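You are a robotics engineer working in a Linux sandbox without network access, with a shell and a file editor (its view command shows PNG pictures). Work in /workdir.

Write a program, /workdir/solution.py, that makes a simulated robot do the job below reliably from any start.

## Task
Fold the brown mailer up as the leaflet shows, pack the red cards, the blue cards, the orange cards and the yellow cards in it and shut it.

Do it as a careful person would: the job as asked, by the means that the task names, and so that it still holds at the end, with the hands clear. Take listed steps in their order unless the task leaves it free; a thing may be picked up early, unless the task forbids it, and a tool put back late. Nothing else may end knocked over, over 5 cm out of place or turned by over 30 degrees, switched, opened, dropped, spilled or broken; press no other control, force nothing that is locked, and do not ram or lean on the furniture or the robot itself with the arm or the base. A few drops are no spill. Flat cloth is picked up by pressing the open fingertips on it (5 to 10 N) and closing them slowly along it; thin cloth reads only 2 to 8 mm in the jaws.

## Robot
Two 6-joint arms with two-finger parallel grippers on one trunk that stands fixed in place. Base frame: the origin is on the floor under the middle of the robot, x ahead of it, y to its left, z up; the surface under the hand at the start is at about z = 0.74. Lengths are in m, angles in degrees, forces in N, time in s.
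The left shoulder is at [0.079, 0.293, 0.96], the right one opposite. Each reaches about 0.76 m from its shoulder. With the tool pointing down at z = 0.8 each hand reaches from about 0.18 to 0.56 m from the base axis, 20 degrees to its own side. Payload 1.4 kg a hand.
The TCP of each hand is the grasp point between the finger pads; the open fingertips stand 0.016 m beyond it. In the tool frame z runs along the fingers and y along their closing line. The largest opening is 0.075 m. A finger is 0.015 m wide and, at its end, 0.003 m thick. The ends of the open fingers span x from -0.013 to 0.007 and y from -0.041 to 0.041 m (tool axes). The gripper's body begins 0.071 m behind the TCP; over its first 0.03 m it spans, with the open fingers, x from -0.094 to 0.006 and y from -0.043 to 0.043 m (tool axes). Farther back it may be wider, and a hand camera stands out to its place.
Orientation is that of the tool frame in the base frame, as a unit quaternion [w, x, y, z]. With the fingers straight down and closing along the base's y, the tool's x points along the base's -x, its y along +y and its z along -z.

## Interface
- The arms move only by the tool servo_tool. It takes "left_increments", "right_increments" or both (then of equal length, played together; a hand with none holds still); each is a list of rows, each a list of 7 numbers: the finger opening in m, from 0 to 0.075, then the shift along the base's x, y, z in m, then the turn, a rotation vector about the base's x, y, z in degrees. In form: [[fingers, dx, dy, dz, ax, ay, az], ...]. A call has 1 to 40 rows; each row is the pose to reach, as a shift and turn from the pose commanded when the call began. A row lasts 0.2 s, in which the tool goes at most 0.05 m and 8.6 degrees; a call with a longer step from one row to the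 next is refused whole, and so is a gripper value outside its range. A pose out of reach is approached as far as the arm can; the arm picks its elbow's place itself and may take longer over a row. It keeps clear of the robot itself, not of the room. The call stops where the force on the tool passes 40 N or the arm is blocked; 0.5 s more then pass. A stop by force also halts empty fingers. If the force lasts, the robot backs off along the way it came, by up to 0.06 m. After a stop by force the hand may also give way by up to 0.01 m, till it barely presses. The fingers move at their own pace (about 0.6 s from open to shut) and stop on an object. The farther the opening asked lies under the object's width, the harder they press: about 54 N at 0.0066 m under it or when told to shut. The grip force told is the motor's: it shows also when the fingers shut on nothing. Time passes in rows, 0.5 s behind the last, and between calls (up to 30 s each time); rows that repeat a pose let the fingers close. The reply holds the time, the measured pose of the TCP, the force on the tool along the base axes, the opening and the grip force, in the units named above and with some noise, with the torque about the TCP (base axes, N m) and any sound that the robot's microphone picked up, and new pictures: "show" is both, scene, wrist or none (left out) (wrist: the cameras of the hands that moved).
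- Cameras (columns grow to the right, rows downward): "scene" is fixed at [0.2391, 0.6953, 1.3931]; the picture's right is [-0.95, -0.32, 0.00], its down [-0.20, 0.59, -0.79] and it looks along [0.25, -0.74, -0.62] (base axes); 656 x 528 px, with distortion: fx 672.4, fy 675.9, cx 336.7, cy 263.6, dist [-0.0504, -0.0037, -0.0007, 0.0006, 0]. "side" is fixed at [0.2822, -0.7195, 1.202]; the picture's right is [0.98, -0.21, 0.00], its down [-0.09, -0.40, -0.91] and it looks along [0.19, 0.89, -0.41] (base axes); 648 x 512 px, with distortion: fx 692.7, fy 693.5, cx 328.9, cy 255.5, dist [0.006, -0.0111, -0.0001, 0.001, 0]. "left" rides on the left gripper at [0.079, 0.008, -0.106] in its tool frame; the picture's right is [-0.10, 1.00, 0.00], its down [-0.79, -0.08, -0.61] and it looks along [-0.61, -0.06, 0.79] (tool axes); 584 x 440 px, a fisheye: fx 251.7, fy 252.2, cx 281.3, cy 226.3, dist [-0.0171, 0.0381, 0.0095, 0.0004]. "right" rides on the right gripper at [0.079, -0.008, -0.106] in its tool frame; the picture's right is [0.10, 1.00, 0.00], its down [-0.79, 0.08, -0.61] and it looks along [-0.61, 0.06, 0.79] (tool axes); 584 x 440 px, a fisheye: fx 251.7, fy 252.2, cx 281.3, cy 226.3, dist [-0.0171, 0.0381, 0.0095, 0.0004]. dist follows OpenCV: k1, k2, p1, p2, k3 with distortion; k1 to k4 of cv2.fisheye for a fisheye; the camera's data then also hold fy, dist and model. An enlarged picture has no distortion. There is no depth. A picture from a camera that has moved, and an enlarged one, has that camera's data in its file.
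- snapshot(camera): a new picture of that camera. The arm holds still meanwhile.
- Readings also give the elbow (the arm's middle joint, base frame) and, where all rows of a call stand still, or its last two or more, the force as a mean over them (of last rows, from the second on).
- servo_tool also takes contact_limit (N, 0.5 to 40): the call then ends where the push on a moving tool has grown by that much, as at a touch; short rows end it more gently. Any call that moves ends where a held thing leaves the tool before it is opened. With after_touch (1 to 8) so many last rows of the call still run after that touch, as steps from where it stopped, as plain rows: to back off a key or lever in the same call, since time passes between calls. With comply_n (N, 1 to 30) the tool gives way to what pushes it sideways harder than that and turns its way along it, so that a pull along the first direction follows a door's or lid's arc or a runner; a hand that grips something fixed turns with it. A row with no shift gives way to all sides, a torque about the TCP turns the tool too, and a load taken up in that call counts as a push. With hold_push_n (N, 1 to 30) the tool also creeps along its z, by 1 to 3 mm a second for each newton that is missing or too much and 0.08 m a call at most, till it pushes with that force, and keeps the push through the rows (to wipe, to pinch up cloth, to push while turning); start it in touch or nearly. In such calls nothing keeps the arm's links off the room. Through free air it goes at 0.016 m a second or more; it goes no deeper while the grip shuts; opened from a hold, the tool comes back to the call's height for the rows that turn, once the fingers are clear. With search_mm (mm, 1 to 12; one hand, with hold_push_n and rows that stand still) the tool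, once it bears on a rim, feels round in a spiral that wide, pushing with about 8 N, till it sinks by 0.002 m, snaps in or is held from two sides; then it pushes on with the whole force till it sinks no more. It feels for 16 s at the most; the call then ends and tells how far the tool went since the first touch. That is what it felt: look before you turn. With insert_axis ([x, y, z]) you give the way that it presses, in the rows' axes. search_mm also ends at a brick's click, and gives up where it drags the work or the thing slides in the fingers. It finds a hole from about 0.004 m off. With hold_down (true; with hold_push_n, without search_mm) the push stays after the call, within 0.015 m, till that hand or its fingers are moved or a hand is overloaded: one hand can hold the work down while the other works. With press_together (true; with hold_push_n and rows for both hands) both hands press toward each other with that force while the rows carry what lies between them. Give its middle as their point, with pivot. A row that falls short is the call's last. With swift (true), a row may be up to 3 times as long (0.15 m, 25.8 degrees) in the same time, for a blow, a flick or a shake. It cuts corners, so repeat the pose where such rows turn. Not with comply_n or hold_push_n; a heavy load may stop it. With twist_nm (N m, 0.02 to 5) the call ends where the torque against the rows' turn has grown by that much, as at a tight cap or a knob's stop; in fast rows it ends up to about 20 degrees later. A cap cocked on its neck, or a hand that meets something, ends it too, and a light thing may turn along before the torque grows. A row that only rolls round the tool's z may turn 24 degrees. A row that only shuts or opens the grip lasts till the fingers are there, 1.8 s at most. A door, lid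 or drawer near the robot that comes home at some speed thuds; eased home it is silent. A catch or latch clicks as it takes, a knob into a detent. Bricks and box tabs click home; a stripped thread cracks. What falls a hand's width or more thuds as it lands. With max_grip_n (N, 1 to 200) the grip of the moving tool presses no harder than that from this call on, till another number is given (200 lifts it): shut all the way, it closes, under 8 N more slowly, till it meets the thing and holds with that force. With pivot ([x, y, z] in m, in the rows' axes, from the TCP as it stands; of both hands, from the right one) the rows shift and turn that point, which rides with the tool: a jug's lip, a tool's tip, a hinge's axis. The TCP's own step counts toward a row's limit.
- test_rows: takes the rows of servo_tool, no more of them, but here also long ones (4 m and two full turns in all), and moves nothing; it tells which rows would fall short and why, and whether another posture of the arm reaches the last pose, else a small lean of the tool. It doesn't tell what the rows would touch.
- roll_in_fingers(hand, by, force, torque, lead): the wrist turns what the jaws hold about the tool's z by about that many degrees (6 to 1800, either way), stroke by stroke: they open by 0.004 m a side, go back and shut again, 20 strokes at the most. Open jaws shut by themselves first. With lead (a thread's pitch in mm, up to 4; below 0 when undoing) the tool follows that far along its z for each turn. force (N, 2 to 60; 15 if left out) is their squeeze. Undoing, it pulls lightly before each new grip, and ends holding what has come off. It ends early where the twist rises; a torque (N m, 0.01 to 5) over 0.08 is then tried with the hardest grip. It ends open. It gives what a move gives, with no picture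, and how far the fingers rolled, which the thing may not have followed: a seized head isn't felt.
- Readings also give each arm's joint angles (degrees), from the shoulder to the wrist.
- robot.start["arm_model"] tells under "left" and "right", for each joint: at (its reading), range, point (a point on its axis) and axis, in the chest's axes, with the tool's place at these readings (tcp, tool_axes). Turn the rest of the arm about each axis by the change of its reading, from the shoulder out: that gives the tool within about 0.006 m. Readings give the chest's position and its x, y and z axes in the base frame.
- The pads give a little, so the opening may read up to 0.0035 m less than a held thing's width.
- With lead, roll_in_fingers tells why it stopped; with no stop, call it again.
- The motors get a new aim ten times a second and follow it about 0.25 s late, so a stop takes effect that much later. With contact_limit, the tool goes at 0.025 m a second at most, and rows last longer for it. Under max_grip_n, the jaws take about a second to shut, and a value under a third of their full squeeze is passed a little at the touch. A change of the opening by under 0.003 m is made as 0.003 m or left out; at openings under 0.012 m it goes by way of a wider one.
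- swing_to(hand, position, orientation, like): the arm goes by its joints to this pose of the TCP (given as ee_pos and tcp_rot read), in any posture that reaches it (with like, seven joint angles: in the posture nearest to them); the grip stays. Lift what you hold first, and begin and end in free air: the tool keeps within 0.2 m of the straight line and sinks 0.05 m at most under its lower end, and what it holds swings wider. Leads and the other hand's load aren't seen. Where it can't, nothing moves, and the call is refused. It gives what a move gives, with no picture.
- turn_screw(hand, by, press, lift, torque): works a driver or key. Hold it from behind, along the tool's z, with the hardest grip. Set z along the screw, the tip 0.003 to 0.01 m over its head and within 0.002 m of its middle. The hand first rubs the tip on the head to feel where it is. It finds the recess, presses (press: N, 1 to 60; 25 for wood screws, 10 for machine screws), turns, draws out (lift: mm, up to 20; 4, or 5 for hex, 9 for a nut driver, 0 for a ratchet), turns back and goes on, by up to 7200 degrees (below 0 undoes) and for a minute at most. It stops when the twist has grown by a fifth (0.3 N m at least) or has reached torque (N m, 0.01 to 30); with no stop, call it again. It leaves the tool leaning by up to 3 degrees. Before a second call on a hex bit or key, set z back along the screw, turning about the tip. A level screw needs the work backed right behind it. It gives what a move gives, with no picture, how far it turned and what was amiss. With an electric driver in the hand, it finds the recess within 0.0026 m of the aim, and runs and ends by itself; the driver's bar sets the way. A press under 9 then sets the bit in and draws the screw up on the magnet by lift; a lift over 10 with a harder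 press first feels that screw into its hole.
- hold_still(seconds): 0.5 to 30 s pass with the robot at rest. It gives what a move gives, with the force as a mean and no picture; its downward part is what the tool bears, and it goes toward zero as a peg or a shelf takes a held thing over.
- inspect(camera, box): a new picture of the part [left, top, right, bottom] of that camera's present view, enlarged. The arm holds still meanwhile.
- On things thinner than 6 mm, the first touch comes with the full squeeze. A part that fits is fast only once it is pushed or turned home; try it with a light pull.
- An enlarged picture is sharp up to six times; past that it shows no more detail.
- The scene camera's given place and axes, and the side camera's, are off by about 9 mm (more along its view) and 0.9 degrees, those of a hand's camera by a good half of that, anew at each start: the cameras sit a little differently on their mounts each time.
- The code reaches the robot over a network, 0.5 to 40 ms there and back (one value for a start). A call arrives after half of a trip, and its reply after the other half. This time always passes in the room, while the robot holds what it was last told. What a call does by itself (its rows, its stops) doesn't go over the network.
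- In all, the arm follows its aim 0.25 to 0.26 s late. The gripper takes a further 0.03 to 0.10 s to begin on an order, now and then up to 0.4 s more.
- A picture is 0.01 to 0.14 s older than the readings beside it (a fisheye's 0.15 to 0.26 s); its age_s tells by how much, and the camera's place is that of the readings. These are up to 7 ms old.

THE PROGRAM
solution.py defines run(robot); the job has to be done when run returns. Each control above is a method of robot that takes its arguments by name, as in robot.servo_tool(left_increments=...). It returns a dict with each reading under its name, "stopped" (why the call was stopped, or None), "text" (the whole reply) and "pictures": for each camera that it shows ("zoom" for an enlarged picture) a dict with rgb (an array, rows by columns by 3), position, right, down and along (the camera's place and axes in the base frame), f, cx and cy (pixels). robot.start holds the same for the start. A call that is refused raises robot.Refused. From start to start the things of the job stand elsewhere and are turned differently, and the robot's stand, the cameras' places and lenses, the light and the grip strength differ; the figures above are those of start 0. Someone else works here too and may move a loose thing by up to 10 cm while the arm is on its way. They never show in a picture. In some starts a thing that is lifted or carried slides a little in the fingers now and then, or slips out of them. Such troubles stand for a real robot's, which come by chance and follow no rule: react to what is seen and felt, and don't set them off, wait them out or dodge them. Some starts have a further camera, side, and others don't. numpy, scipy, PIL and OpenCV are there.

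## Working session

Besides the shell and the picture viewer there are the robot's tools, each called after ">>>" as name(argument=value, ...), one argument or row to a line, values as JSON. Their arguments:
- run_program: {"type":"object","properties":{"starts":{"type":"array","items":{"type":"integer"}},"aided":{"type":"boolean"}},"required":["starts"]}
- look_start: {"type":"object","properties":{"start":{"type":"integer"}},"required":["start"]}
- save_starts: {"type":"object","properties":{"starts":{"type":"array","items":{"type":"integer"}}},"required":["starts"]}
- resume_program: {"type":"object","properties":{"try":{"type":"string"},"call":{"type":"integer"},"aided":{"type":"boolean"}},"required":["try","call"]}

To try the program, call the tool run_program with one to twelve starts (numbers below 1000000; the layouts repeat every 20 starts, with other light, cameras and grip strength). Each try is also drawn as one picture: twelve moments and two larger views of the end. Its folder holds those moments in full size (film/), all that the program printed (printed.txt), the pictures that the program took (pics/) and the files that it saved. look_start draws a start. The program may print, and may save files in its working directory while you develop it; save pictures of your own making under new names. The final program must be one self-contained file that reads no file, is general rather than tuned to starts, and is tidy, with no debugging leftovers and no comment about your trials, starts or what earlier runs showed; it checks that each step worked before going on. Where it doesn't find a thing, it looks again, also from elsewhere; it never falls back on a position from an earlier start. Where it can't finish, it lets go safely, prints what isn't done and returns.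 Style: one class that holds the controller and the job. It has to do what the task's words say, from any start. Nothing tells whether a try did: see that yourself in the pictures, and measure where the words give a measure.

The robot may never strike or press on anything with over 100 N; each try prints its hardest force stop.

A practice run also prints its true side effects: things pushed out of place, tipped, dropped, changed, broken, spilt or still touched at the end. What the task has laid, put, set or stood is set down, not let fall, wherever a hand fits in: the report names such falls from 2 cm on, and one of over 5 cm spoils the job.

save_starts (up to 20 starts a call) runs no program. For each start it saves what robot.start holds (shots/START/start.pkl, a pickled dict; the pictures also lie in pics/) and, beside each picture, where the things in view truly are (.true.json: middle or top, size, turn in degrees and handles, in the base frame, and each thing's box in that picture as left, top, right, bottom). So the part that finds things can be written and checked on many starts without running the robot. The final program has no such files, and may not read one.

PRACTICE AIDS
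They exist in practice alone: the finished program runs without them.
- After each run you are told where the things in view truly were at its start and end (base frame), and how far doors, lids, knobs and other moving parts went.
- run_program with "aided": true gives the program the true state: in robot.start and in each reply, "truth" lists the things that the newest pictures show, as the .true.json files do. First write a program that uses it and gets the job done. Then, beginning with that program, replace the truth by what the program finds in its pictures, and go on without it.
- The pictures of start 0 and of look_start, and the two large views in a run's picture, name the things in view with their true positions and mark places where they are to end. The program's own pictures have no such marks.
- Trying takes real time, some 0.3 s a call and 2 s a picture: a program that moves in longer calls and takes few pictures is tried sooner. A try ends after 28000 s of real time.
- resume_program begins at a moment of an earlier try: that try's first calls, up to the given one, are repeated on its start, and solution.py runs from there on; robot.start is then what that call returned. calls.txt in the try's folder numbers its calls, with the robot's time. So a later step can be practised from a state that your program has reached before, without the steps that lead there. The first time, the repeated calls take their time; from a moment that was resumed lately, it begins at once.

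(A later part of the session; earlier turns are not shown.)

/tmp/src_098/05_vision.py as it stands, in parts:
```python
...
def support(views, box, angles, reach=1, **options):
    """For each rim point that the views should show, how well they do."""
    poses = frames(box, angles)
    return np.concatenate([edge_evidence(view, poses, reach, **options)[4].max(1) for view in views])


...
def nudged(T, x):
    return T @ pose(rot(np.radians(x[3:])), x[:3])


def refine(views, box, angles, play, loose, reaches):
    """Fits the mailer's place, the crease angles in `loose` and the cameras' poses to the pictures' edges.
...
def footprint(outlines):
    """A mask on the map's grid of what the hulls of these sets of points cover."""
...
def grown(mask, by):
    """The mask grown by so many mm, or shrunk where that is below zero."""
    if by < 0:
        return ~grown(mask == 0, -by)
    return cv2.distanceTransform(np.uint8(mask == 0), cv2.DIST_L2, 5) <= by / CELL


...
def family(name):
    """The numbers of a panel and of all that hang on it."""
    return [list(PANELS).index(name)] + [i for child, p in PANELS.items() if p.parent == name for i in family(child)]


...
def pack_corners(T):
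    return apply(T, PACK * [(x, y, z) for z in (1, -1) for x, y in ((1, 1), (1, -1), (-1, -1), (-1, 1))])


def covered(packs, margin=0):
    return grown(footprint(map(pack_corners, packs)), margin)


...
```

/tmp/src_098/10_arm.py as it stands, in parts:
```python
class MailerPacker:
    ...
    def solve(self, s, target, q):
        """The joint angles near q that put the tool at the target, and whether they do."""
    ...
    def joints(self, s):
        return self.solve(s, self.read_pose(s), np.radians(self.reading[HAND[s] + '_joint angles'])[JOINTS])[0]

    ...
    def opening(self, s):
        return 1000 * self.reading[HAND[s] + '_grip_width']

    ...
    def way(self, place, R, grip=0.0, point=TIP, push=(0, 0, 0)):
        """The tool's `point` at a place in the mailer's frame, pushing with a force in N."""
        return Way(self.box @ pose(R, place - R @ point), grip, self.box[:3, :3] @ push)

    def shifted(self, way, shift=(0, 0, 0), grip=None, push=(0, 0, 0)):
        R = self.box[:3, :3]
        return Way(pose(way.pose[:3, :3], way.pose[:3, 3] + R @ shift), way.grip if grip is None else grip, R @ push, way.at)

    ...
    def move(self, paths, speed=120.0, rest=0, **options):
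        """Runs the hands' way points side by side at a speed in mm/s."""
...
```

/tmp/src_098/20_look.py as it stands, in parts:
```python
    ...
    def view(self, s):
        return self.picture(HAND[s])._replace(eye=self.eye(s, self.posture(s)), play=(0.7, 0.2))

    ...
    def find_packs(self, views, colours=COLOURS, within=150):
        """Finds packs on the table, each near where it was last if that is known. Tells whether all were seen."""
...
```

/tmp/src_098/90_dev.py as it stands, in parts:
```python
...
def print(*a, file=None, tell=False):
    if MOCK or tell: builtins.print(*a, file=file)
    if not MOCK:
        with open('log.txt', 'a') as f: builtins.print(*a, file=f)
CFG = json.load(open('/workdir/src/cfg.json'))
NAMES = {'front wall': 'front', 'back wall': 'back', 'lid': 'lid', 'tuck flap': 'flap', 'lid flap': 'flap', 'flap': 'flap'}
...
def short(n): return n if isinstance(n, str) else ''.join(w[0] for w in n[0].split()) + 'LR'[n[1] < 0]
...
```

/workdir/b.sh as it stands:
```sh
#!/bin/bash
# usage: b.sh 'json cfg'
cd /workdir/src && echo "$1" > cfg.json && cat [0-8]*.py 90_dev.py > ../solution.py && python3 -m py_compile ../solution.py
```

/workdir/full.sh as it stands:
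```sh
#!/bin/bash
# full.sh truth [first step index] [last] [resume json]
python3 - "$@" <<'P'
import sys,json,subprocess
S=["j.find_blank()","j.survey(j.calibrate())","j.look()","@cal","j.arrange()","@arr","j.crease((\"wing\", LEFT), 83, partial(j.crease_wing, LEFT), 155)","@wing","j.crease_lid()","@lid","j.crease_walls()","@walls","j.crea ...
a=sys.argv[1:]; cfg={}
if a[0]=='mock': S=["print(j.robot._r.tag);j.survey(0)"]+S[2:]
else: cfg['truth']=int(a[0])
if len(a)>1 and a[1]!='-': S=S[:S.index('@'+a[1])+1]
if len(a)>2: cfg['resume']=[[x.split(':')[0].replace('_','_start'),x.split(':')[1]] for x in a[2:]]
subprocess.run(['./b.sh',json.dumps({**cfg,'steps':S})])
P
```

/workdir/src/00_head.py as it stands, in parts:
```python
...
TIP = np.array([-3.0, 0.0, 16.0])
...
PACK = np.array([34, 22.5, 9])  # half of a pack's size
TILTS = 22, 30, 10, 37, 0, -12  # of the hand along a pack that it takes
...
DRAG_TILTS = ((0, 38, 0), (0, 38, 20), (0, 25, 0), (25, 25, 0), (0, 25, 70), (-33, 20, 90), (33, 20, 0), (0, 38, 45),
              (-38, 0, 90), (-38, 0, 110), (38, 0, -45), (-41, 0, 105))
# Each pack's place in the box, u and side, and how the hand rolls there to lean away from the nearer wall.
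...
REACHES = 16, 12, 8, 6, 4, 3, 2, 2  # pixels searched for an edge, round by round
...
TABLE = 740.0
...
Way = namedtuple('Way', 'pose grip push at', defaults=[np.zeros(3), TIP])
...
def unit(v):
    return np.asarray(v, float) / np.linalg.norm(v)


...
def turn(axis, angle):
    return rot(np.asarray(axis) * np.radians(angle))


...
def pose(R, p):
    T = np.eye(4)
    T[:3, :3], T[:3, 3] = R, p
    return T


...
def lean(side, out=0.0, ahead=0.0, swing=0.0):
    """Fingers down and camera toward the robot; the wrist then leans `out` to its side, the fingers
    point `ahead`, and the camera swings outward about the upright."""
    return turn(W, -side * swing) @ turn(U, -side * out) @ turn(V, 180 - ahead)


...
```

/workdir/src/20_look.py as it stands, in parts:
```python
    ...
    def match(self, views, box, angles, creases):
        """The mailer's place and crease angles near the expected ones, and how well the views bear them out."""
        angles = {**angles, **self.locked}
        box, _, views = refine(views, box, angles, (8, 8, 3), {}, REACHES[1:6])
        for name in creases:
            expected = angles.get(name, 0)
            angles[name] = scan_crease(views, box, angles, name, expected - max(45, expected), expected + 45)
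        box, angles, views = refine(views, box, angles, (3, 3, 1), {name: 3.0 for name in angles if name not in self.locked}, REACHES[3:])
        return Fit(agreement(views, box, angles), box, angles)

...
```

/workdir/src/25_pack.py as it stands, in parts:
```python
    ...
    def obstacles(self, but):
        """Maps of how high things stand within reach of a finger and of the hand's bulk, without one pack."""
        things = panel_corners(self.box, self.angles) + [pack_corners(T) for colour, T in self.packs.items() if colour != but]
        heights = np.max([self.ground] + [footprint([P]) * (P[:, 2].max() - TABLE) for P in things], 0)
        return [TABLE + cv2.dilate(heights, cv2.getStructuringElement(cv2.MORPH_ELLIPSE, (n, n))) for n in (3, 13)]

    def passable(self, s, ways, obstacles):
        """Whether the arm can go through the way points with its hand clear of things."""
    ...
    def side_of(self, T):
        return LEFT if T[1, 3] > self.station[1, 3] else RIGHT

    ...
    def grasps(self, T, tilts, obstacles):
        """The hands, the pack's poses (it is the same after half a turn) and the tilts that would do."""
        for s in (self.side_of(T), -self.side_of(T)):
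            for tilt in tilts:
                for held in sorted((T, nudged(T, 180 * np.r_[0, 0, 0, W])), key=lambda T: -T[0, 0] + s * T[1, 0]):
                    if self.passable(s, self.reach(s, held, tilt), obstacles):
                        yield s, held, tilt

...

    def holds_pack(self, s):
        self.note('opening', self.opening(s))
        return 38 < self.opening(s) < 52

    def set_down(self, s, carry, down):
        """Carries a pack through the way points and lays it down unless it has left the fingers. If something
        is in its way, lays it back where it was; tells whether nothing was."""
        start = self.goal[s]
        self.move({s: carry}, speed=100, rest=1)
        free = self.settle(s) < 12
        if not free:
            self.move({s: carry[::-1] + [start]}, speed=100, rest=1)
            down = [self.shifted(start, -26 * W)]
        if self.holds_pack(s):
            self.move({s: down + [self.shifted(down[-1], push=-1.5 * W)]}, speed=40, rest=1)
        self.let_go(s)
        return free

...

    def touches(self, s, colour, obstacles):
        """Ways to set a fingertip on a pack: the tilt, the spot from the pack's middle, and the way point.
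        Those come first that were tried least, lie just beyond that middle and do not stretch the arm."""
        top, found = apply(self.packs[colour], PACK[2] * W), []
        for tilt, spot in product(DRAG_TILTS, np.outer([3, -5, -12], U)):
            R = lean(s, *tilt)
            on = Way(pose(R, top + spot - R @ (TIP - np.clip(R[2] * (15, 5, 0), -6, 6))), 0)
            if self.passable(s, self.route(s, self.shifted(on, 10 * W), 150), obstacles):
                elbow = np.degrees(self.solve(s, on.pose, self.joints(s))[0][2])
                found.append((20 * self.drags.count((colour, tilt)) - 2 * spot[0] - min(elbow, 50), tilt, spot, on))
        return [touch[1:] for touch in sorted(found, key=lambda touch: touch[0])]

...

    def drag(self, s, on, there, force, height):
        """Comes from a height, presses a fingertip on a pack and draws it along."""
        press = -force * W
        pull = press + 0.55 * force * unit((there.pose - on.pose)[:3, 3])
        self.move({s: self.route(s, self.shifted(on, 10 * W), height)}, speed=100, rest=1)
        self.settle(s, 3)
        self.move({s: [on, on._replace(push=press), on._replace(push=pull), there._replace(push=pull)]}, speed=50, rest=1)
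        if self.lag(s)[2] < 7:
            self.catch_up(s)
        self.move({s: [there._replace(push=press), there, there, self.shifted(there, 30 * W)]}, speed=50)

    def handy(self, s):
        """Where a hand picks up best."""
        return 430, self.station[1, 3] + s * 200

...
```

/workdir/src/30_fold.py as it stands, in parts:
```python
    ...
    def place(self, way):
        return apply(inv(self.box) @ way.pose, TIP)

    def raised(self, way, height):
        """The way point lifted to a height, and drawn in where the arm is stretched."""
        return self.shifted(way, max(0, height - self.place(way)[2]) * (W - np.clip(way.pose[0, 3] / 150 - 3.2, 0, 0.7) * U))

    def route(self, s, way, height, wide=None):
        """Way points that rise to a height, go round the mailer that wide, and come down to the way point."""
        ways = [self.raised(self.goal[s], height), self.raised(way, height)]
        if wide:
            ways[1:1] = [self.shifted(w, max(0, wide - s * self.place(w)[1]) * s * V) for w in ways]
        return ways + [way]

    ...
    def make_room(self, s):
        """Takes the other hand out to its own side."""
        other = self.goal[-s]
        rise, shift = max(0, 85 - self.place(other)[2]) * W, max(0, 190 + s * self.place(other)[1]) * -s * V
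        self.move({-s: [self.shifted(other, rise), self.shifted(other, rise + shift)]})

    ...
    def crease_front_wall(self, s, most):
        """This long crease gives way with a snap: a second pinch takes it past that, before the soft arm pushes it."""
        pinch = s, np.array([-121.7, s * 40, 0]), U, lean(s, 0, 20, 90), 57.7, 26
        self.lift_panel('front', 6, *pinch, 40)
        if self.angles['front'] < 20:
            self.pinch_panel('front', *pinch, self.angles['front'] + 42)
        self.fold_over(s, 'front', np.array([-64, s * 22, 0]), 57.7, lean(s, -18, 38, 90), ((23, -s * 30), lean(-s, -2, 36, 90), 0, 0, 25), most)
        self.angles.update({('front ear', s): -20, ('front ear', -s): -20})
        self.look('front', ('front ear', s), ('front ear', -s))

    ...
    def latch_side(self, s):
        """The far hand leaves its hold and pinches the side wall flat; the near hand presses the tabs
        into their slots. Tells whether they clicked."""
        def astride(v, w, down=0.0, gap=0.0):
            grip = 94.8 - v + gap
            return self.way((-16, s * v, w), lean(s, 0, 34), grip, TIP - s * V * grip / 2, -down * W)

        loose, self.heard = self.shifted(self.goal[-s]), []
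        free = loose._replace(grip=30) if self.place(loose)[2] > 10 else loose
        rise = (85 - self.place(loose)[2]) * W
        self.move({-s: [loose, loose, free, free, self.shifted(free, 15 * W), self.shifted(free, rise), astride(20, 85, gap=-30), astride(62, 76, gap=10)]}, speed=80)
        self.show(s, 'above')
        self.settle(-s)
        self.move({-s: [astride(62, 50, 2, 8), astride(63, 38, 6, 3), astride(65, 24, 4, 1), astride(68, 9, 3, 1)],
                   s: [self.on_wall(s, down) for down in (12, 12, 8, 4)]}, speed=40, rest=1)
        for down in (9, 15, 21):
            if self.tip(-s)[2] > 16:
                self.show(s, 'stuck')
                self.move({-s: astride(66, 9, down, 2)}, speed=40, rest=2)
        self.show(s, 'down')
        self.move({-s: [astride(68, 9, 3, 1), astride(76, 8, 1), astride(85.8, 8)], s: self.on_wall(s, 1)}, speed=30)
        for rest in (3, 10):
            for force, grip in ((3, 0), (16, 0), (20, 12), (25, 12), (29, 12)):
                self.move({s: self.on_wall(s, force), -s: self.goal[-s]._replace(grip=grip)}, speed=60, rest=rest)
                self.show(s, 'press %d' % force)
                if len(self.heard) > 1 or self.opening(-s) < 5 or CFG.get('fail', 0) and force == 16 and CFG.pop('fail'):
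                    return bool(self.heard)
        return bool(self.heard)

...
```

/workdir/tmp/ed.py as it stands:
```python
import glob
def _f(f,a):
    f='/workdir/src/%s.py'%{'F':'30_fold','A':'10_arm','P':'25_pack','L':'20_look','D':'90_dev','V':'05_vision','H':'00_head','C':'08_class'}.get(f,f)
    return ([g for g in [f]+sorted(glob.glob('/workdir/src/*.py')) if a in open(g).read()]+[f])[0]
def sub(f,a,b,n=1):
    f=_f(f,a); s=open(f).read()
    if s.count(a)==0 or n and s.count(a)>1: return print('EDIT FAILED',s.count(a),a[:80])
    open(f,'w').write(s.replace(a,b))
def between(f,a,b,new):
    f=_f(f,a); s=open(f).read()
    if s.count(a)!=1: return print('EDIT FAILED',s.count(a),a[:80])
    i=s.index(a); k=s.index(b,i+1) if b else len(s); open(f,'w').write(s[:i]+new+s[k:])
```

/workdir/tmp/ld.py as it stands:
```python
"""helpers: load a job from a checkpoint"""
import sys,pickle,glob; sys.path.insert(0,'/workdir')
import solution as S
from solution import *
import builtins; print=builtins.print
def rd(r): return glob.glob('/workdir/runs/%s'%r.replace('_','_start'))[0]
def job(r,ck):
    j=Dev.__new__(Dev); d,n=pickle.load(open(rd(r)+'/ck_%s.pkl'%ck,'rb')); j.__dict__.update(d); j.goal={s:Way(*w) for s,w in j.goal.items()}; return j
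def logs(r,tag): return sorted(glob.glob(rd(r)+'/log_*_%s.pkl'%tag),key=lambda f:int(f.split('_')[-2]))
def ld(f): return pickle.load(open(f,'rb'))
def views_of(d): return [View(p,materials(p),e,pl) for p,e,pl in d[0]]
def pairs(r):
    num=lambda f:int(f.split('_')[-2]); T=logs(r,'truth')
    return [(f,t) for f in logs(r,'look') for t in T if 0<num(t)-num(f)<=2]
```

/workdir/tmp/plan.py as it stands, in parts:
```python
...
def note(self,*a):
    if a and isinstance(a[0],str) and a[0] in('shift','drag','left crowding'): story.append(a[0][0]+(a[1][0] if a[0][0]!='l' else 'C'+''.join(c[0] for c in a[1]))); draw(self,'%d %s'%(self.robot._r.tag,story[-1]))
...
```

```bash
cd /workdir && python3 - <<'P'
import sys; sys.path.insert(0,'tmp')
from ed import *
between('P',"    def touches(","    def drag(",'''    def touch(self, s, T, tilt, beyond, rise=0.0):
        """The way point with the fingertip's lowest corner on a pack, that far beyond its middle."""
        R = lean(s, *tilt)
        return Way(pose(R, T[:3, 3] + (beyond, 0, PACK[2] + rise) - R @ (TIP - np.clip(R[2] * (15, 5, 0), -6, 6))), 0)

    def touches(self, s, colour, obstacles):
        """The tilts and spots that would do: first those tried least, near the middle, that do not stretch the arm."""
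        def cost(how):
            elbow = np.degrees(self.solve(s, self.touch(s, T, *how).pose, self.joints(s))[0][2])
            return 20 * self.drags.count((colour, how[0])) - 2 * how[1] - min(elbow, 50)

        T, ways = self.packs[colour], product(DRAG_TILTS, (3, -5, -12))
        return sorted((how for how in ways if self.passable(s, self.route(s, self.touch(s, T, *how, 10), 150), obstacles)), key=cost)

    def plan_drag(self, s, colour, obstacles):
        """How to touch a pack and the pose that it can be drawn to, or None."""
        def distance(P):
            return np.linalg.norm(P[:2, 3] - self.handy(s))

        T = self.packs[colour]
        here, inland, touches = covered([T], 8), grown(self.table, -12), self.touches(s, colour, obstacles)
        goals = [nudged(T, [*far * turn(W, a)[0], 0, 0, 0]) for far in range(30, 210, 25) for a in range(0, 360, 10)]
        for goal in sorted(goals, key=distance)[:120]:
            track, heading = footprint([np.r_[pack_corners(T), pack_corners(goal)]]) > here, unit((goal - T)[:3, 3])
            if (obstacles[0][track] > TABLE).any() or not inland[covered([goal])].all():
                continue
            if distance(goal) > distance(T) - 40 and not any(self.grasps(goal, TILTS, obstacles)):
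                continue
            for how in touches:
                stays_flat = (np.abs((how[1] * U + 11 * heading) @ T[:3, :3]) < PACK - 5).all()
                if stays_flat and self.passable(s, self.route(s, self.touch(s, T, *how, 10), 150) + [self.touch(s, goal, *how, 10)], obstacles):
                    self.note('plan', colour, T[:2, 3], goal[:2, 3], how)
                    return how, goal

    def drag_pack(self, colour, obstacles):
        """Looks closely at a pack that no hand can grasp, and draws it into the open. Tells whether there was a way."""
        s = self.side_of(self.packs[colour])
        plan = self.plan_drag(s, colour, obstacles)
        if not plan:
            return False
        self.make_room(s)
        above = self.touch(s, self.packs[colour], *plan[0], 10)
        self.move({s: self.route(s, self.raised(above, 55), 150)}, speed=160, rest=1)
        if self.find_packs([self.view(s)], [colour], 40):
            how, goal = self.plan_drag(s, colour, obstacles) or plan
            self.note('drag', colour)
            self.drags.append((colour, how[0]))
            self.drag(s, self.touch(s, self.packs[colour], *how), self.touch(s, goal, *how), 5, 0 if how[0] == plan[0][0] else 150)
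            self.packs[colour] = goal
        return True

''')
sub('H',"(-38, 0, 90), (-38, 0, 110),","(0, 41, 10), (-38, 0, 90), (-38, 0, 110),")
P
./full.sh mock; (python3 tmp/plan.py 0,9,11,12 2>&1 & python3 tmp/plan.py 14,17,18,19 2>&1; wait) | grep -v "Warn\|self.note"; ./full.sh 1 - 098_57:side2 098_52:side2 098_54:side2 098_51:side2 097_41:packed; cat src/cfg.json; grep -h "checkpoint side2" runs/098_start51/log.txt
```

```text
0 0 dy so sy sb sr / /
14 0 db sb / / dy
9 0 sy so sb / / dr so dr
17 0 / / db so dy
11 0 sr / / dy
12 0 / / dr dy
18 0 do so sr / / so dy
19 0 sr sb / / do do
{"truth": 1, "resume": [["098_start57", "side2"], ["098_start52", "side2"], ["098_start54", "side2"], ["098_start51", "side2"], ["097_start41", "packed"]], "steps": ["j.find_blank()", "j.survey(j.calibrate())", "j.look()", "@cal", "j.arrange()", "@arr", "j.crease((\"wing\", LEFT), 83, partial(j.crease_wing, LEFT), 155)", "@wing", "j.crease_lid()", "@lid", "j.crease_walls()", "@walls", "j.crease_ears()", "@ears", "j.build_sides([RIGHT])", "@side1", "j.build_sides([LEFT])", "@side2", "j.pack_all()", "@packed", "j.close_box()", "@end"]}
== checkpoint side2 call 649
```

```bash
cd /workdir && for r in 51 52 57 46; do echo == $r; grep -B1 " press [0-9]*:\| down:\| stuck:" runs/098_start$r/log.txt | grep -v "^--" | grep -v "^#" | head -24 | cut -c1-130; done
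```

```text
== 51
[ 30.9 -76.3  51.2] [ 0.  -0.3 -3.6] [-18.  -66.2  12.3] 27.7 []
   #587 down: front 86 back 86 feR 90 beR 90 oR 89 tR 98 iR 63 [-2.  0.] -2 tilt 0
[ 31.9 -76.5  54.9] [ 0.1  0.1 -3.4] [-15.5 -85.6   8.3] 8.6 []
   #592 press 3: front 86 back 84 feR 90 beR 90 oR 90 tR 70 iR 110 [1. 0.] -1 tilt 0
[ 30.  -76.5  50.5] [  0.5   0.5 -16.5] [-15.5 -85.7   8.2] 8.6 []
   #595 press 16: front 86 back 84 feR 90 beR 90 oR 90 tR 70 iR 110 [1. 0.] -0 tilt 0
[ 28.  -76.9  45.6] [  0.5  -0.  -19.8] [-15.4 -84.1   8. ] 12.5 ['click', 'click']
   #598 press 20: front 88 back 88 feR 90 beR 90 oR 90 tR 95 iR 86 [ 1. -0.] -0 tilt 0
[27.3 75.7 50.9] [ 0.8  0.3 -3.7] [-19.4  67.6   8.3] 28.9 []
   #634 down: front 88 back 88 feL 90 beL 90 oL 89 tL 98 iL 63 [1. 1.] 0 tilt 0
[32.1 76.5 53.5] [-0.1  0.3 -3. ] [-17.3  86.4   8.3] 8.6 ['click', 'click']
   #640 press 3: front 88 back 89 feL 90 beL 90 oL 90 tL 81 iL 99 [1. 1.] 0 tilt 0
[ 1.  -6.6 -4.6] [-0.2  0.6 -4.9]
[ 0.8 -7.4 -5.7] [-0.1  0.4 -9. ]
[ 0.5 -9.1 -7.4] [  0.1   0.3 -14.1]
== 52
[ 30.6 -76.1  54.9] [ 0.6  0.3 -4.5] [-15.3 -66.4  15.8] 27.4 []
   #543 down: front 81 back 81 feR 89 beR 89 oR 89 tR 52 iR 107 [-2.  3.] -1 tilt 0
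[ 31.7 -76.   54.4] [ 0.2 -0.1 -3.1] [-14.  -87.4  14.3] 8.1 []
   #547 press 3: front 83 back 83 feR 90 beR 90 oR 90 tR 58 iR 121 [-1.  1.] -0 tilt 0
[ 28.7 -75.6  49.7] [  1.4   0.4 -16.1] [-13.9 -87.5  14.2] 8.1 []
   #550 press 16: front 83 back 83 feR 90 beR 90 oR 90 tR 58 iR 121 [-1.  1.] -0 tilt 0
[ 26.7 -75.9  46.8] [  1.8   0.6 -19.9] [-14.3 -85.   13.2] 12.2 []
   #553 press 20: front 83 back 83 feR 90 beR 90 oR 90 tR 65 iR 113 [-1.  1.] -0 tilt 0
[ 25.2 -75.5  43.9] [  2.    0.2 -24.5] [-14.3 -84.8  12.8] 12.2 []
   #556 press 25: front 83 back 83 feR 90 beR 90 oR 90 tR 69 iR 108 [-1.  1.] -0 tilt 0
[ 22.8 -75.7  38.5] [  2.1  -0.5 -27.5] [-14.3 -84.8  12.8] 12.2 []
   #559 press 29: front 84 back 84 feR 90 beR 90 oR 90 tR 70 iR 108 [-1.  1.] -0 tilt 0
[ 31.9 -75.6  54. ] [ 0.1 -0.4 -2.9] [-14.3 -87.1  10.3] 8.5 []
   #562 press 3: front 84 back 84 feR 90 beR 90 oR 90 tR 70 iR 110 [-1.  1.] -0 tilt 0
[ 28.8 -75.   48.3] [  1.3  -0.3 -15.6] [-14.3 -87.1  10.3] 8.5 []
   #565 press 16: front 84 back 84 feR 90 beR 90 oR 90 tR 70 iR 110 [-1.  1.] -0 tilt 0
[ 26.5 -75.5  44.9] [  1.7  -0.1 -19.3] [-14.7 -86.    8. ] 11.5 ['click', 'click']
   #568 press 20: front 84 back 84 feR 90 beR 90 oR 90 tR 80 iR 99 [-1.  0.] -0 tilt 0
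[28.2 76.2 51.8] [ 0.5  0.3 -3.9] [-18.3  68.4  15.1] 26.3 []
   #608 down: front 88 back 88 feL 90 beL 90 oL 89 tL 98 iL 63 [-0. -0.] -1 tilt 0
[31.9 75.7 54.3] [-0.4  0.8 -2.9] [-15.7  84.6  16.4] 8.5 []
   #612 press 3: front 88 back 87 feL 90 beL 90 oL 90 tL 72 iL 108 [ 2. -1.] -0 tilt 1
[30.9 75.  51.6] [ -1.    1.1 -16.1] [-15.7  84.7  16.4] 8.5 []
   #615 press 16: front 88 back 87 feL 90 beL 90 oL 90 tL 72 iL 108 [ 2. -1.] -0 tilt 1
== 57
[ 29.9 -75.2  52.1] [-0.2 -1.3 -3.5] [-18.  -68.1  11.7] 27.8 []
   #545 down: front 88 back 91 feR 90 beR 90 oR 89 tR 98 iR 62 [ 2. -0.] -1 tilt 0
[ 32.2 -76.2  55.2] [-0.3 -0.3 -3.3] [-16.7 -85.5  12.5] 8.4 []
   #549 press 3: front 88 back 84 feR 90 beR 90 oR 90 tR 71 iR 110 [4. 1.] -1 tilt 1
[ 30.5 -76.8  51.8] [ -0.5  -0.  -16.6] [-16.6 -85.6  12.3] 8.4 []
   #552 press 16: front 88 back 84 feR 90 beR 90 oR 90 tR 71 iR 109 [4. 1.] -1 tilt 1
[ 28.8 -76.7  46.9] [ -0.8  -0.8 -19.6] [-17.1 -83.4   9.5] 12.5 ['click', 'click']
   #555 press 20: front 88 back 87 feR 90 beR 90 oR 90 tR 95 iR 86 [4. 1.] -1 tilt 0
[25.9 75.5 51.3] [ 1.1 -0.  -3.9] [-18.7  67.9  12.8] 27.8 []
   #595 down: front 88 back 88 feL 90 beL 90 oL 89 tL 98 iL 62 [0. 0.] 0 tilt 0
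[32.5 77.1 53.9] [-0.2 -0.1 -3.2] [-15.8  88.1   9.9] 8.4 ['click', 'click']
   #600 press 3: front 89 back 89 feL 90 beL 90 oL 90 tL 84 iL 96 [1. 1.] -1 tilt 0
== 46
[ 28.4 -75.1  52.2] [ 0.3 -0.9 -3.7] [-18.3 -64.7  11.1] 28.1 []
   #570 down: front 87 back 90 feR 90 beR 90 oR 89 tR 98 iR 62 [-1.  1.] -2 tilt 0
[ 31.  -75.7  54.6] [ 0.1 -0.4 -3.2] [-15.3 -85.6  11.6] 8.4 []
   #574 press 3: front 86 back 84 feR 90 beR 90 oR 90 tR 71 iR 110 [1. 1.] -1 tilt 0
[ 30.1 -75.7  50.6] [ -0.   -0.3 -16. ] [-15.3 -85.8  11.6] 8.4 []
   #577 press 16: front 86 back 84 feR 90 beR 90 oR 90 tR 71 iR 109 [1. 1.] -1 tilt 0
[ 28.3 -75.8  46.4] [ -0.   -0.7 -19.4] [-14.5 -83.4  11.9] 12.4 ['click', 'click']
   #580 press 20: front 88 back 87 feR 90 beR 90 oR 90 tR 92 iR 88 [1. 1.] -1 tilt 0
[29.5 76.2 52. ] [ 0.5  0.  -3.9] [-17.8  67.8  10.9] 27.4 []
   #616 down: front 88 back 88 feL 90 beL 90 oL 89 tL 97 iL 63 [1. 1.] 0 tilt 0
[30.7 75.6 54.8] [ 0.3  0.3 -3.3] [-16.6  84.8  11.8] 8.4 []
   #620 press 3: front 88 back 88 feL 90 beL 90 oL 90 tL 72 iL 108 [ 2. -1.] 0 tilt 1
[29.6 74.8 51.7] [  0.1   0.5 -16.3] [-16.6  84.8  11.7] 8.4 []
   #623 press 16: front 88 back 88 feL 90 beL 90 oL 90 tL 72 iL 109 [ 2. -1.] 0 tilt 0
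[29.7 75.7 48.2] [ -0.    0.5 -19.9] [-15.9  83.7  12.2] 12.4 ['click', 'click']
   #626 press 20: front 89 back 88 feL 90 beL 90 oL 90 tL 95 iL 85 [ 2. -0.] 0 tilt 1
[ 1.3 -6.1 -3.6] [-0.4  0.7 -5.1]
[ 1.4 -7.1 -5. ] [-0.5  0.5 -8.9]
[ 1.3 -9.  -6.8] [ -0.6   0.5 -13.9]
```

```bash
cd /workdir && sed -n '/checkpoint lid/,/checkpoint side1/p' runs/098_start52/log.txt | cut -c1-330 | head -50; grep -h "^NOTE\|^FORCE\|^STOPS" runs/098_start*/log.txt | cut -c1-150 | sed 's/[0-9]\+/N/g' | sort | uniq -c | sort -rn | head -20
```

```text
== checkpoint lid call 231
#246 look 0.84 at [339.  72.] -1 err [-0.8 -0.7] 0.4  {}
wing grip 2.2
#254 t398 z: back 136 beL -4 beR -4 lid -124 wL 89 off [-0.6  1.4] 0.2 tilt 0
#268 look 0.74 at [383.  74.] -1 err [ 0.1 -0.2] 0.4 back 73 lid -72 beL -1(-2) beR -1(-2) {back lid beL beR}
settle 2.1 1.2
pinch 65.9 61.8 28.1
#282 look 0.73 at [383.  74.] -1 err [-0.  -0.2] 0.4 front 15 {front}
pinch 61.4 52.2 24.9
#295 look 0.74 at [384.  74.] -0 err [-0.3 -0.2] 0.4 front 25 {front}
  B front 38/0.1(6,3) 45/1.1(1,1) 48/1.7(1,-0) 54/2.3(0,-1) 58/3.3(0,-1) 67/3.9(0,-1) 81/4.4(-1,-1) 88/6.2(2,-1) 106/4.5(-0,-2) 118/4.6(1,-0) 130/4.3(1,-0) 135/7.3(2,-0) 137/10.9(3,-1) 140/14.4(4,-1)
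#318 t512 pressed: feL -11 feR -11 front 140 off [0.3 0.2] -0.4 tilt 0
#328 look 0.56 at [385.  74.] -0 err [-0.2 -0.5] 0.4 front 109 feR -1(+0) feL -1(-2) {front feR feL}
pinch 64.8 56.6 35.9
#341 look 0.59 at [386.  74.] -0 err [ 0.4 -0.8] 0.4 iL 14(-1) {iL}
pinch 64.8 54.4 32.6
#354 look 0.60 at [386.  74.] -0 err [ 0.9 -0. ] 0.3 iR 16(-2) {iR}
== checkpoint walls call 354
  B feL 7/2.0(-3,1) 25/2.4(-5,-0) 47/1.4(-7,-0) 60/1.6(-2,-0) 76/1.0(-2,0) 92/0.7(-2,0) 103/0.8(0,-1) 116/0.9(1,-3) 131/0.6(2,-4) 140/0.6(0,-1) 145/0.7(0,-2) 150/0.5(0,-2) 155/0.2(0,-3)
#375 t618 pressed: feL 133 front 80 off [-1.  -0.1] -0.3 tilt 0
#385 look 0.61 at [386.  74.] -0 err [0.5 0.3] 0.2 lid -71 front 110 feL 79(+23) {feL front lid}
  B beL 11/0.3(-4,1) 23/0.3(0,1) 32/0.7(1,1) 44/0.7(1,1) 54/1.2(1,0) 67/1.6(2,1) 83/2.1(2,3) 97/3.3(2,4) 114/2.3(6,1) 129/2.8(7,-2) 144/2.0(9,-4) 154/1.3(5,-5)
#405 t681 pressed: back 61 beL 140 off [-0.5 -0.3] -0.2 tilt 0
#415 look 0.61 at [386.  74.] -0 err [-0.  -0.4] 0.4 back 62 lid -72 beL 82(+3) feL 79(+23) {beL back lid}
  B beL 96/1.0(-1,0) 109/1.3(1,1) 122/1.7(4,-0) 137/1.6(5,-1) 148/1.3(4,-2) 154/2.0(3,-3) 164/1.9(4,-4)
#430 t740 pressed: back 57 beL 153 wL 90 off [-0.1  0.3] -0.4 tilt 0
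#440 look 0.61 at [386.  74.] -0 err [ 0.1 -0.7] 0.4 back 58 lid -72 beL 92(+4) feL 79(+23) {beL back lid}
  B feR 34/0.0(-24,1) 44/0.0(2,-1) 51/0.8(3,-1) 65/0.4(-0,1) 77/0.7(-1,0) 91/0.2(-1,-0) 101/1.1(0,1) 116/0.5(-0,0) 127/0.7(-1,0) 138/0.6(-0,0) 145/0.5(-1,0) 148/0.8(-0,-2) 155/0.6(-0,0)
#461 t803 pressed: feR 131 off [0.  0.7] -0.4 tilt 0
#471 look 0.62 at [386.  74.] -0 err [-0.1 -0.7] 0.4 lid -72 front 114 feR 78(+23) feL 79(+25) {feR front lid}
  B beR 14/0.7(-6,3) 26/0.5(-2,1) 37/0.4(-3,1) 45/0.6(-3,1) 55/0.1(-3,1) 60/0.2(-3,2) 66/0.0(-4,2) 72/0.0(-4,3) 80/0.0(-3,4) 90/0.0(-1,4) 100/0.0(-1,5) 112/0.0(-1,4) 126/0.0(-1,3) 138/0.0(-1,3) 146/0.0(-1,3) 154/0.0(-0,3)
#495 t869 pressed: back 60 beR 154 off [0.2 0.6] -0.4 tilt 0
#505 look 0.62 at [386.  74.] -0 err [-0.2 -0.8] 0.4 back 60 lid -72 beR 92(+2) feR 78(+23) feL 79(+25) {beR back lid}
== checkpoint ears call 505
ear grip 2.2
#514 t955 front: back 90 beL 94 off [-0.4  1.9] 0.5 tilt 0
#520 look 0.67 at [386.  75.] 0 err [ 0.3 -0.8] 0.4 front 81(-4) feR 78(+23) feL 79(+23) {front}
  B oR 10/0.6(-0,-3) 21/1.0(-1,-2) 32/1.4(0,-2) 46/1.6(-0,-3) 59/1.6(2,-2) 69/1.8(1,-4) 76/1.8(2,-5) 81/2.6(0,-4)
[  25.8 -102.4   80.6] [ 0.2  2.7 -1. ] [20.7 88.4 22.3] 2.2 []
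   #533 risen: back 91 feR 86 beR 92 oR 76 tR 6 iR 25 [-1.  2.] -1 tilt 0
[ 27.5 -76.3  55.1] [  1.9   1.9 -13.7] [20.8 88.4 22.1] 2.2 []
   #536 over: back 91 feR 91 beR 92 oR 86 tR 60 iR 46 [-1.  2.] -1 tilt 0
[ 28.2 -77.3  54.7] [  1.9   2.3 -13.7] [-16.1 -61.6  76.3] 42.9 []
   #539 above: front 79 back 80 feR 90 beR 91 oR 86 tR 62 iR 46 [-1.  2.] -1 tilt 0
NOTE 540 ['stopped in row 14 (left hand): the held thing left the tool; the commanded pose is now the measured one']
[ 30.6 -76.1  54.9] [ 0.6  0.3 -4.5] [-15.3 -66.4  15.8] 27.4 []
   #543 down: front 81 back 81 feR 89 beR 89 oR 89 tR 52 iR 107 [-2.  3.] -1 tilt 0
[ 31.7 -76.   54.4] [ 0.2 -0.1 -3.1] [-14.  -87.4  14.3] 8.1 []
   #547 press 3: front 83 back 83 feR 90 beR 90 oR 90 tR 58 iR 121 [-1.  1.] -0 tilt 0
[ 28.7 -75.6  49.7] [  1.4   0.4 -16.1] [-13.9 -87.5  14.2] 8.1 []
     21 NOTE N ['heard: click, click']
     10 NOTE N ['stopped in row N (right hand): the held thing left the tool; the commanded pose is now the measured one']
      7 NOTE N ['stopped in row N (left hand): the held thing left the tool; the commanded pose is now the measured one']
      1 STOPS N servo_tool ['stops so far: N, the hardest at N N'] stopped in row N (right hand): the force on the tool passed its limit at N N (the read
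      1 STOPS N servo_tool ['stops so far: N, the hardest at N N'] stopped in row N (left hand): the force on the tool passed its limit at N N (the readin
      1 NOTE N ['stopped in row N (right hand): the force on the tool passed its limit at N N (the readings are from after the stop); the commanded pose i
      1 NOTE N ['stopped in row N (left hand): the force on the tool passed its limit at N N (the readings are from after the stop); the commanded pose is 
      1 NOTE N ['heard: click, click', 'stopped in row N (right hand): the held thing left the tool; the commanded pose is now the measured one']
```

```bash
cd /workdir && head -30 tmp/ov.py; cat > tmp/t4.py <<'P'
import sys; sys.path.insert(0,'/workdir/tmp')
from ld import *
for r in ['098_52']:
  for f in logs(r,'look'):
    d=ld(f)
    if 'front' in d[3] and 320<int(f.split('_')[-2])<390:
        views=views_of(d); box,_,views=refine(views,d[1],d[2],(8,8,3),{},REACHES[1:6]); print(f,d[2]['front'])
        for v in views: print([int(support([v],box,{**d[2],'front':a},2,panels=family('front')).sum()) for a in range(60,125,5)])
        A={**d[2],('front ear',1):-2,('front ear',-1):-2}
        for v in views: print('  ',[int(support([v],box,{**A,'front':a},2,panels=family('front')).sum()) for a in range(60,125,5)])
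P
python3 tmp/t4.py; grep -h "{front feR feL}" runs/09[78]_start*/log.txt | cut -c40-120
```

```text
"""ov.py run ck index... : overlay of the fit on logged looks"""
import sys; sys.path.insert(0,'/workdir/tmp')
from ld import *
r=sys.argv[1]; j=Dev.__new__(Dev); out=[]
L=logs(r,'look')
for k in map(int,sys.argv[2:]):
    f=L[k] if k<0 else min(L,key=lambda f:abs(int(f.split('_')[-2])-k))
    d=ld(f); vs=views_of(d); j.angles=d[2]; j.locked={k:90 for k in d[2] if d[2][k]==90 and k!='lid'}
    fit=j.match(vs,d[1],d[2],d[3]); print(f[-20:],'%.2f'%fit.score,(fit.box-d[1])[:2,3],['%.2f'%agreement([v],fit.box,fit.angles) for v in vs],{short(n):round(fit.angles[n]) for n in d[3]})
    row=[]
    for v in vs:
        im=v.picture['rgb'].copy(); i,fl,at,n,e=edge_evidence(v,frames(fit.box,fit.angles),1)
        c=np.clip(np.int32(pixels(v,apply(fit.box,(20,0,30)))),(140,120),np.array(im.shape[1::-1])-(140,120))-(140,120)
        im=cv2.resize(im[c[1]:c[1]+240,c[0]:c[0]+280],None,fx=1.6,fy=1.6)
        for p,x in zip(at,e.max(1)): cv2.circle(im,tuple(np.int32((p-c+.5)*1.6)),1,(0,255,0) if x>.2 else (255,0,0) if x<-.4 else (0,0,255),-1)
        row.append(im)
    row+=[0*row[0]]*(3-len(row)); out.append(np.hstack(row))
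cv2.imwrite('/workdir/tmp/m1.png',np.vstack(out)[...,::-1])
/workdir/runs/098_start52/log_326_look.pkl 83.61091696910647
[-39, -39, -34, -31, -31, -22, -11, -12, -2, -1, -9, -7, -5]
[-36, -35, -31, -27, -28, -22, -13, -15, -5, -2, -5, -11, -9]
[-30, -14, -30, -28, -22, -10, -12, -10, -3, 0, 6, 8, 11]
   [-38, -26, -14, 0, 0, 0, 0, -2, 4, 2, 2, 3, 6]
   [-36, -25, -13, 0, 0, 0, 0, -5, 2, 0, 0, 0, 0]
   [-23, 1, 0, 0, 0, 0, 3, -4, -1, 1, 4, 8, 9]
/workdir/runs/098_start52/log_383_look.pkl 106.02086868799708
[-42, -32, -18, -5, -3, -6, -4, -1, 10, 9, 8, 7, 3]
[-22, -14, 10, 14, 11, 10, -1, -9, -12, -15, -16, -16, -16]
[-17, 0, 2, 4, 7, 10, 19, 13, 16, 16, 18, 23, 23]
   [-39, -27, -15, 0, 0, 0, 0, -2, 7, 7, 5, 3, 0]
   [-34, -25, -4, 0, 0, 0, 0, -6, -5, -10, -12, -13, -8]
   [-17, 2, 0, 0, 0, 0, 11, 6, 8, 11, 14, 16, 17]
.1 -0.5] 0.2 front 17 feR 0(-1) feL 0(-1) {front feR feL}
.2  0. ] -0.0 front 17 feR 0(-1) feL 0(-0) {front feR feL}
.5 -0.2] 0.0 front 17 feR 0(-1) feL 0(-0) {front feR feL}
.4 -0. ] -0.1 front 17 feR 0(-1) feL 0(-0) {front feR feL}
.3  0.1] -0.0 front 87 feR -18(+1) feL -18(+1) {front feR feL}
.3 -0.1] 0.2 front 88 feR -7(+2) feL -7(-2) {front feR feL}
0.2 -0.9] 0.1 beL -1(-8) front 89 feR -9(-9) feL -9(+6) {front feR feL}
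0.2  0.2] -0.2 front 88 feR -14(-1) feL -14(+1) {front feR feL}
.2 -0.2] 0.1 front 93 feR -11(-1) feL -11(-6) {front feR feL}
.4 -0. ] -0.2 front 47 feR 1(-0) feL 1(-0) {front feR feL}
.5 -0.1] -0.2 front 81 feR -1(+7) feL -1(+0) {front feR feL}
.1 -0.1] -0.2 front 47 feR 1(+0) feL 1(-0) {front feR feL}
.2 -0.2] -0.2 front 90 feR -9(-1) feL -9(+6) {front feR feL}
.7 -0. ] 0.0 front 87 feR -6(+4) feL -6(-0) {front feR feL}
.4  0.6] 0.1 front 92 feR -10(+11) feL -10(-1) {front feR feL}
0.5  0.4] 0.2 front 84 feR -1(-1) feL -1(-0) {front feR feL}
0.1 -0. ] 0.1 front 91 feR -9(+12) feL -9(+6) {front feR feL}
.4  0.7] 0.1 front 90 feR -8(+5) feL -8(+5) {front feR feL}
0.5 -0. ] -0.1 front 92 feR -8(+9) feL -8(+5) {front feR feL}
0.4  0.2] 0.1 front 89 feR -7(-0) feL -7(-4) {front feR feL}
0.2 -0.5] 0.4 front 109 feR -1(+0) feL -1(-2) {front feR feL}
.9  0.3] 0.1 front 94 feR -8(-6) feL -8(+4) {front feR feL}
1.3 -0.7] -0.3 front 83 feR -6(+0) feL -6(+1) {front feR feL}
0.2  1. ] -0.0 front 89 feR -13(-1) feL -13(+11) {front feR feL}
0.4 -0.1] -0.1 front 88 feR -8(+3) feL -8(-0) {front feR feL}
0.7 -0. ] -0.0 front 92 feR -7(-10) feL -7(+4) {front feR feL}
```

```bash
cd /workdir && cat > tmp/fin.py <<'P'
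import sys; sys.path.insert(0,'/workdir/tmp')
from ld import *
for d in sorted(glob.glob('/workdir/runs/%s_start*/ck_end.pkl'%sys.argv[1])):
    j,_=ld(d); A={NAMES.get(n[13:],n):t['now'] for n,t in j['seen'].items() if 'now' in t}
    print(d.split('/')[-2][-2:],' '.join('%s %.0f'%(short(k),A[k]) for k in sorted(A,key=short) if abs(A[k]-90)>2.5), '| n',len(A))
P
python3 tmp/fin.py 098; ls runs/098_start52 | grep -v "^log_\|^z\|^ck_"; cat runs/098_start52/printed.txt | head
```

```text
42 iL 87 wR 95 | n 16
46 iR 86 tR 94 wR 94 | n 16
48 iL 86 iR 86 tL 93 tR 94 wR 96 | n 16
50 iR 86 tR 93 wR 96 | n 16
51 iL 97 iR 86 tL 83 tR 93 wR 94 | n 16
52 iR 99 tR 80 | n 16
54 wR 93 | n 16
55 iL 87 iR 86 tR 94 wR 94 | n 16
59 iL 86 iR 86 tL 93 tR 93 wR 95 | n 16
61 iR 87 wR 93 | n 16
calls.txt
film
film.png
log.txt
moves.pkl
pics
printed.txt
solution.py
END call 1018 t 1658
```

View /workdir/runs/098_start52/film.png

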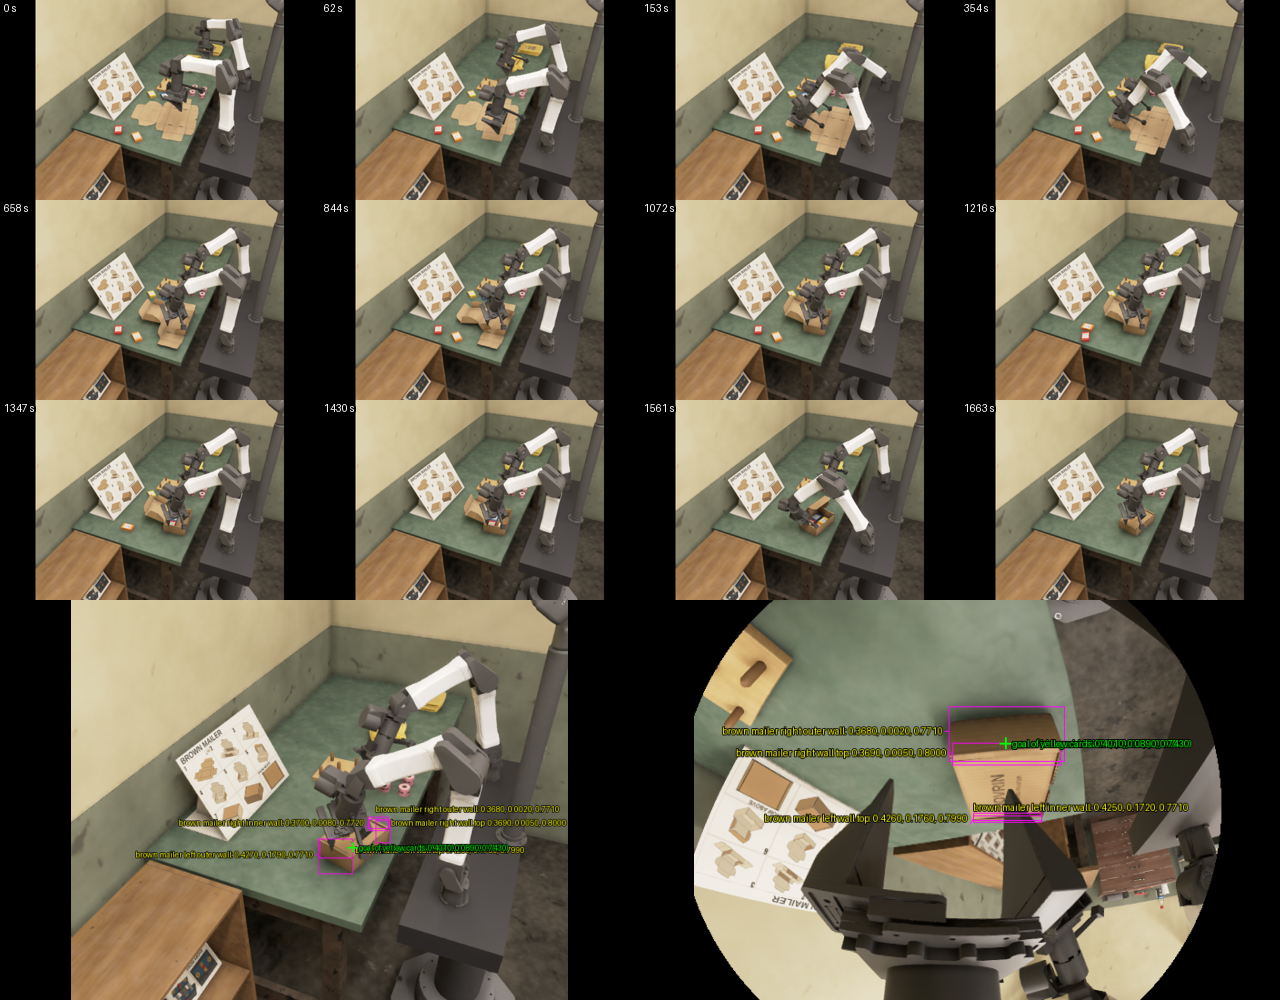

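```bash
cd /workdir && python3 - <<'P'
import sys; sys.path.insert(0,'tmp')
from ed import *
sub('L',"expected - max(45, expected), expected + 45)","expected - max(45, expected), min(expected + 45, 95 if name == 'front' else 120))")
sub('F',"{('front ear', s): -20, ('front ear', -s): -20}","{('front ear', s): -8, ('front ear', -s): -8}")
sub('F',"""                if len(self.heard) > 1 or self.opening(-s) < 5 or CFG""","""                if len(self.heard) > 1 and grip or self.opening(-s) < 5 or CFG""")
sub('D',"    def holds_pack(self, s):","""    def set_down(self, s, carry, down):
        if CFG.get('misplace') and len(down) == 2 and (len(self.packed) + int(self.first['left_ee_pos'][0] * 1e4)) % 6 == 0:
            v = self.place(down[0])[1]; print('WARN misplace', len(self.packed)); down = [down[0], self.shifted(down[1], 15 * np.sign(v) * V)]
        return super().set_down(s, carry, down)
    def holds_pack(self, s):""")
P
sed -i "s/    cfg\['resume'\]/&/; s/else: cfg\['truth'\]=int(a\[0\])/else: cfg['truth']=int(a[0]); cfg.update(json.loads(__import__('os').environ.get('X','{}')))/" full.sh; X='{"misplace":1}' ./full.sh 1; cut -c1-100 src/cfg.json; cat tmp/sm.py; rm -rf /tmp/src_100; cp -r src /tmp/src_100
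```

```text
{"truth": 1, "misplace": 1, "steps": ["j.find_blank()", "j.survey(j.calibrate())", "j.look()", "@cal
"""sm.py runprefix [starts] : compact story of each run"""
import sys,glob,re
for d in sorted(glob.glob('/workdir/runs/%s_start*'%sys.argv[1]),key=lambda d:int(d.split('start')[-1])):
    if len(sys.argv)>2 and d.split('start')[-1] not in sys.argv[2:]: continue
    out=[]; last=None
    for l in open(d+'/log.txt'):
        w=l.split()
        if not w: continue
        if len(w)>2 and w[1]=='look':
            pos=[float(x) for x in re.search(r'\[([^\]]*)\]',l)[1].split()]
            e=re.search(r'err \[([^\]]*)\] \S+(.*)',l); rest=e[2] if e else l.split(']')[-1].split(None,1)[-1] if len(l.split(']')[-1].split())>1 else ''
            A=re.findall(r'(\w+) (-?\d+)(\([^)]*\))?',rest); want=re.search(r'\{(.*)\}',l)
            if want: A=[a for a in A if a[0] in want[1].split()][:1] if len(want[1].split())>4 else [a for a in A if a[0]==(want[1].split() or [''])[0]]
            t=' '.join(a+b for a,b,c in A[-1:])
            if float(w[2])<.22: t+='(score%s)'%w[2]
            if e and max(abs(float(x)) for x in e[1].split())>3: t+='(err%s)'%','.join(e[1].split())
            out.append(t or '.')
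        elif w[0]=='==': out.append('|%s=%s|'%(w[2],w[4]))
        elif w[0] in('shift','drag'): out.append(w[0]+':'+w[1][0])
        elif w[0]=='pick':
            v=[float(x) for x in re.search(r'\[([^\]]*)\]',l)[1].split()]; out.append('P'+w[1][0]+('(MOVED %d %d)'%tuple(v) if max(map(abs,v))>6 else ''))
        elif w[0]=='opening' and not 38<float(w[1])<52: out.append('op%s'%w[1])
        elif w[0]=='NOTE' and 'stopped in' in l and 'left the tool' not in l: out.append('STOP#%s(%s)'%(w[1],re.sub(r'.*\((\w+) hand\): (the force on the tool passed its limit at )?([^(;]*).*',r'\1 \3',l.strip())[:30]))
        elif w[0]=='NOTE' and re.search('thud|crack',l): out.append('THUD#'+w[1])
        elif w[0]=='settle' and float(w[2])>4.5: out.append('settle(%s,%s)'%(w[1],w[2]))
        elif w[0] in('SETBACK','CRASH','left','calibration','still','WARN','Not','Done'): out.append('<'+l.strip()[:90]+'>')
    import collections; C=collections.Counter(); o2=[]
    for t in out:
        k=re.sub(r'[-\d. ]','',t); C[k]+=1
        if C[k]<=4 or t=='.' and o2[-2:]!=['.','.'] or re.match(r'[a-z]+[LR]?-?\d|\|',t): o2.append(t)
    out=o2+['{%s x%d}'%x for x in C.items() if x[1]>6 and x[0]]
    print(d.split('start')[-1]+':',' '.join(out).replace('. .','..').replace('. .','..'))
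```

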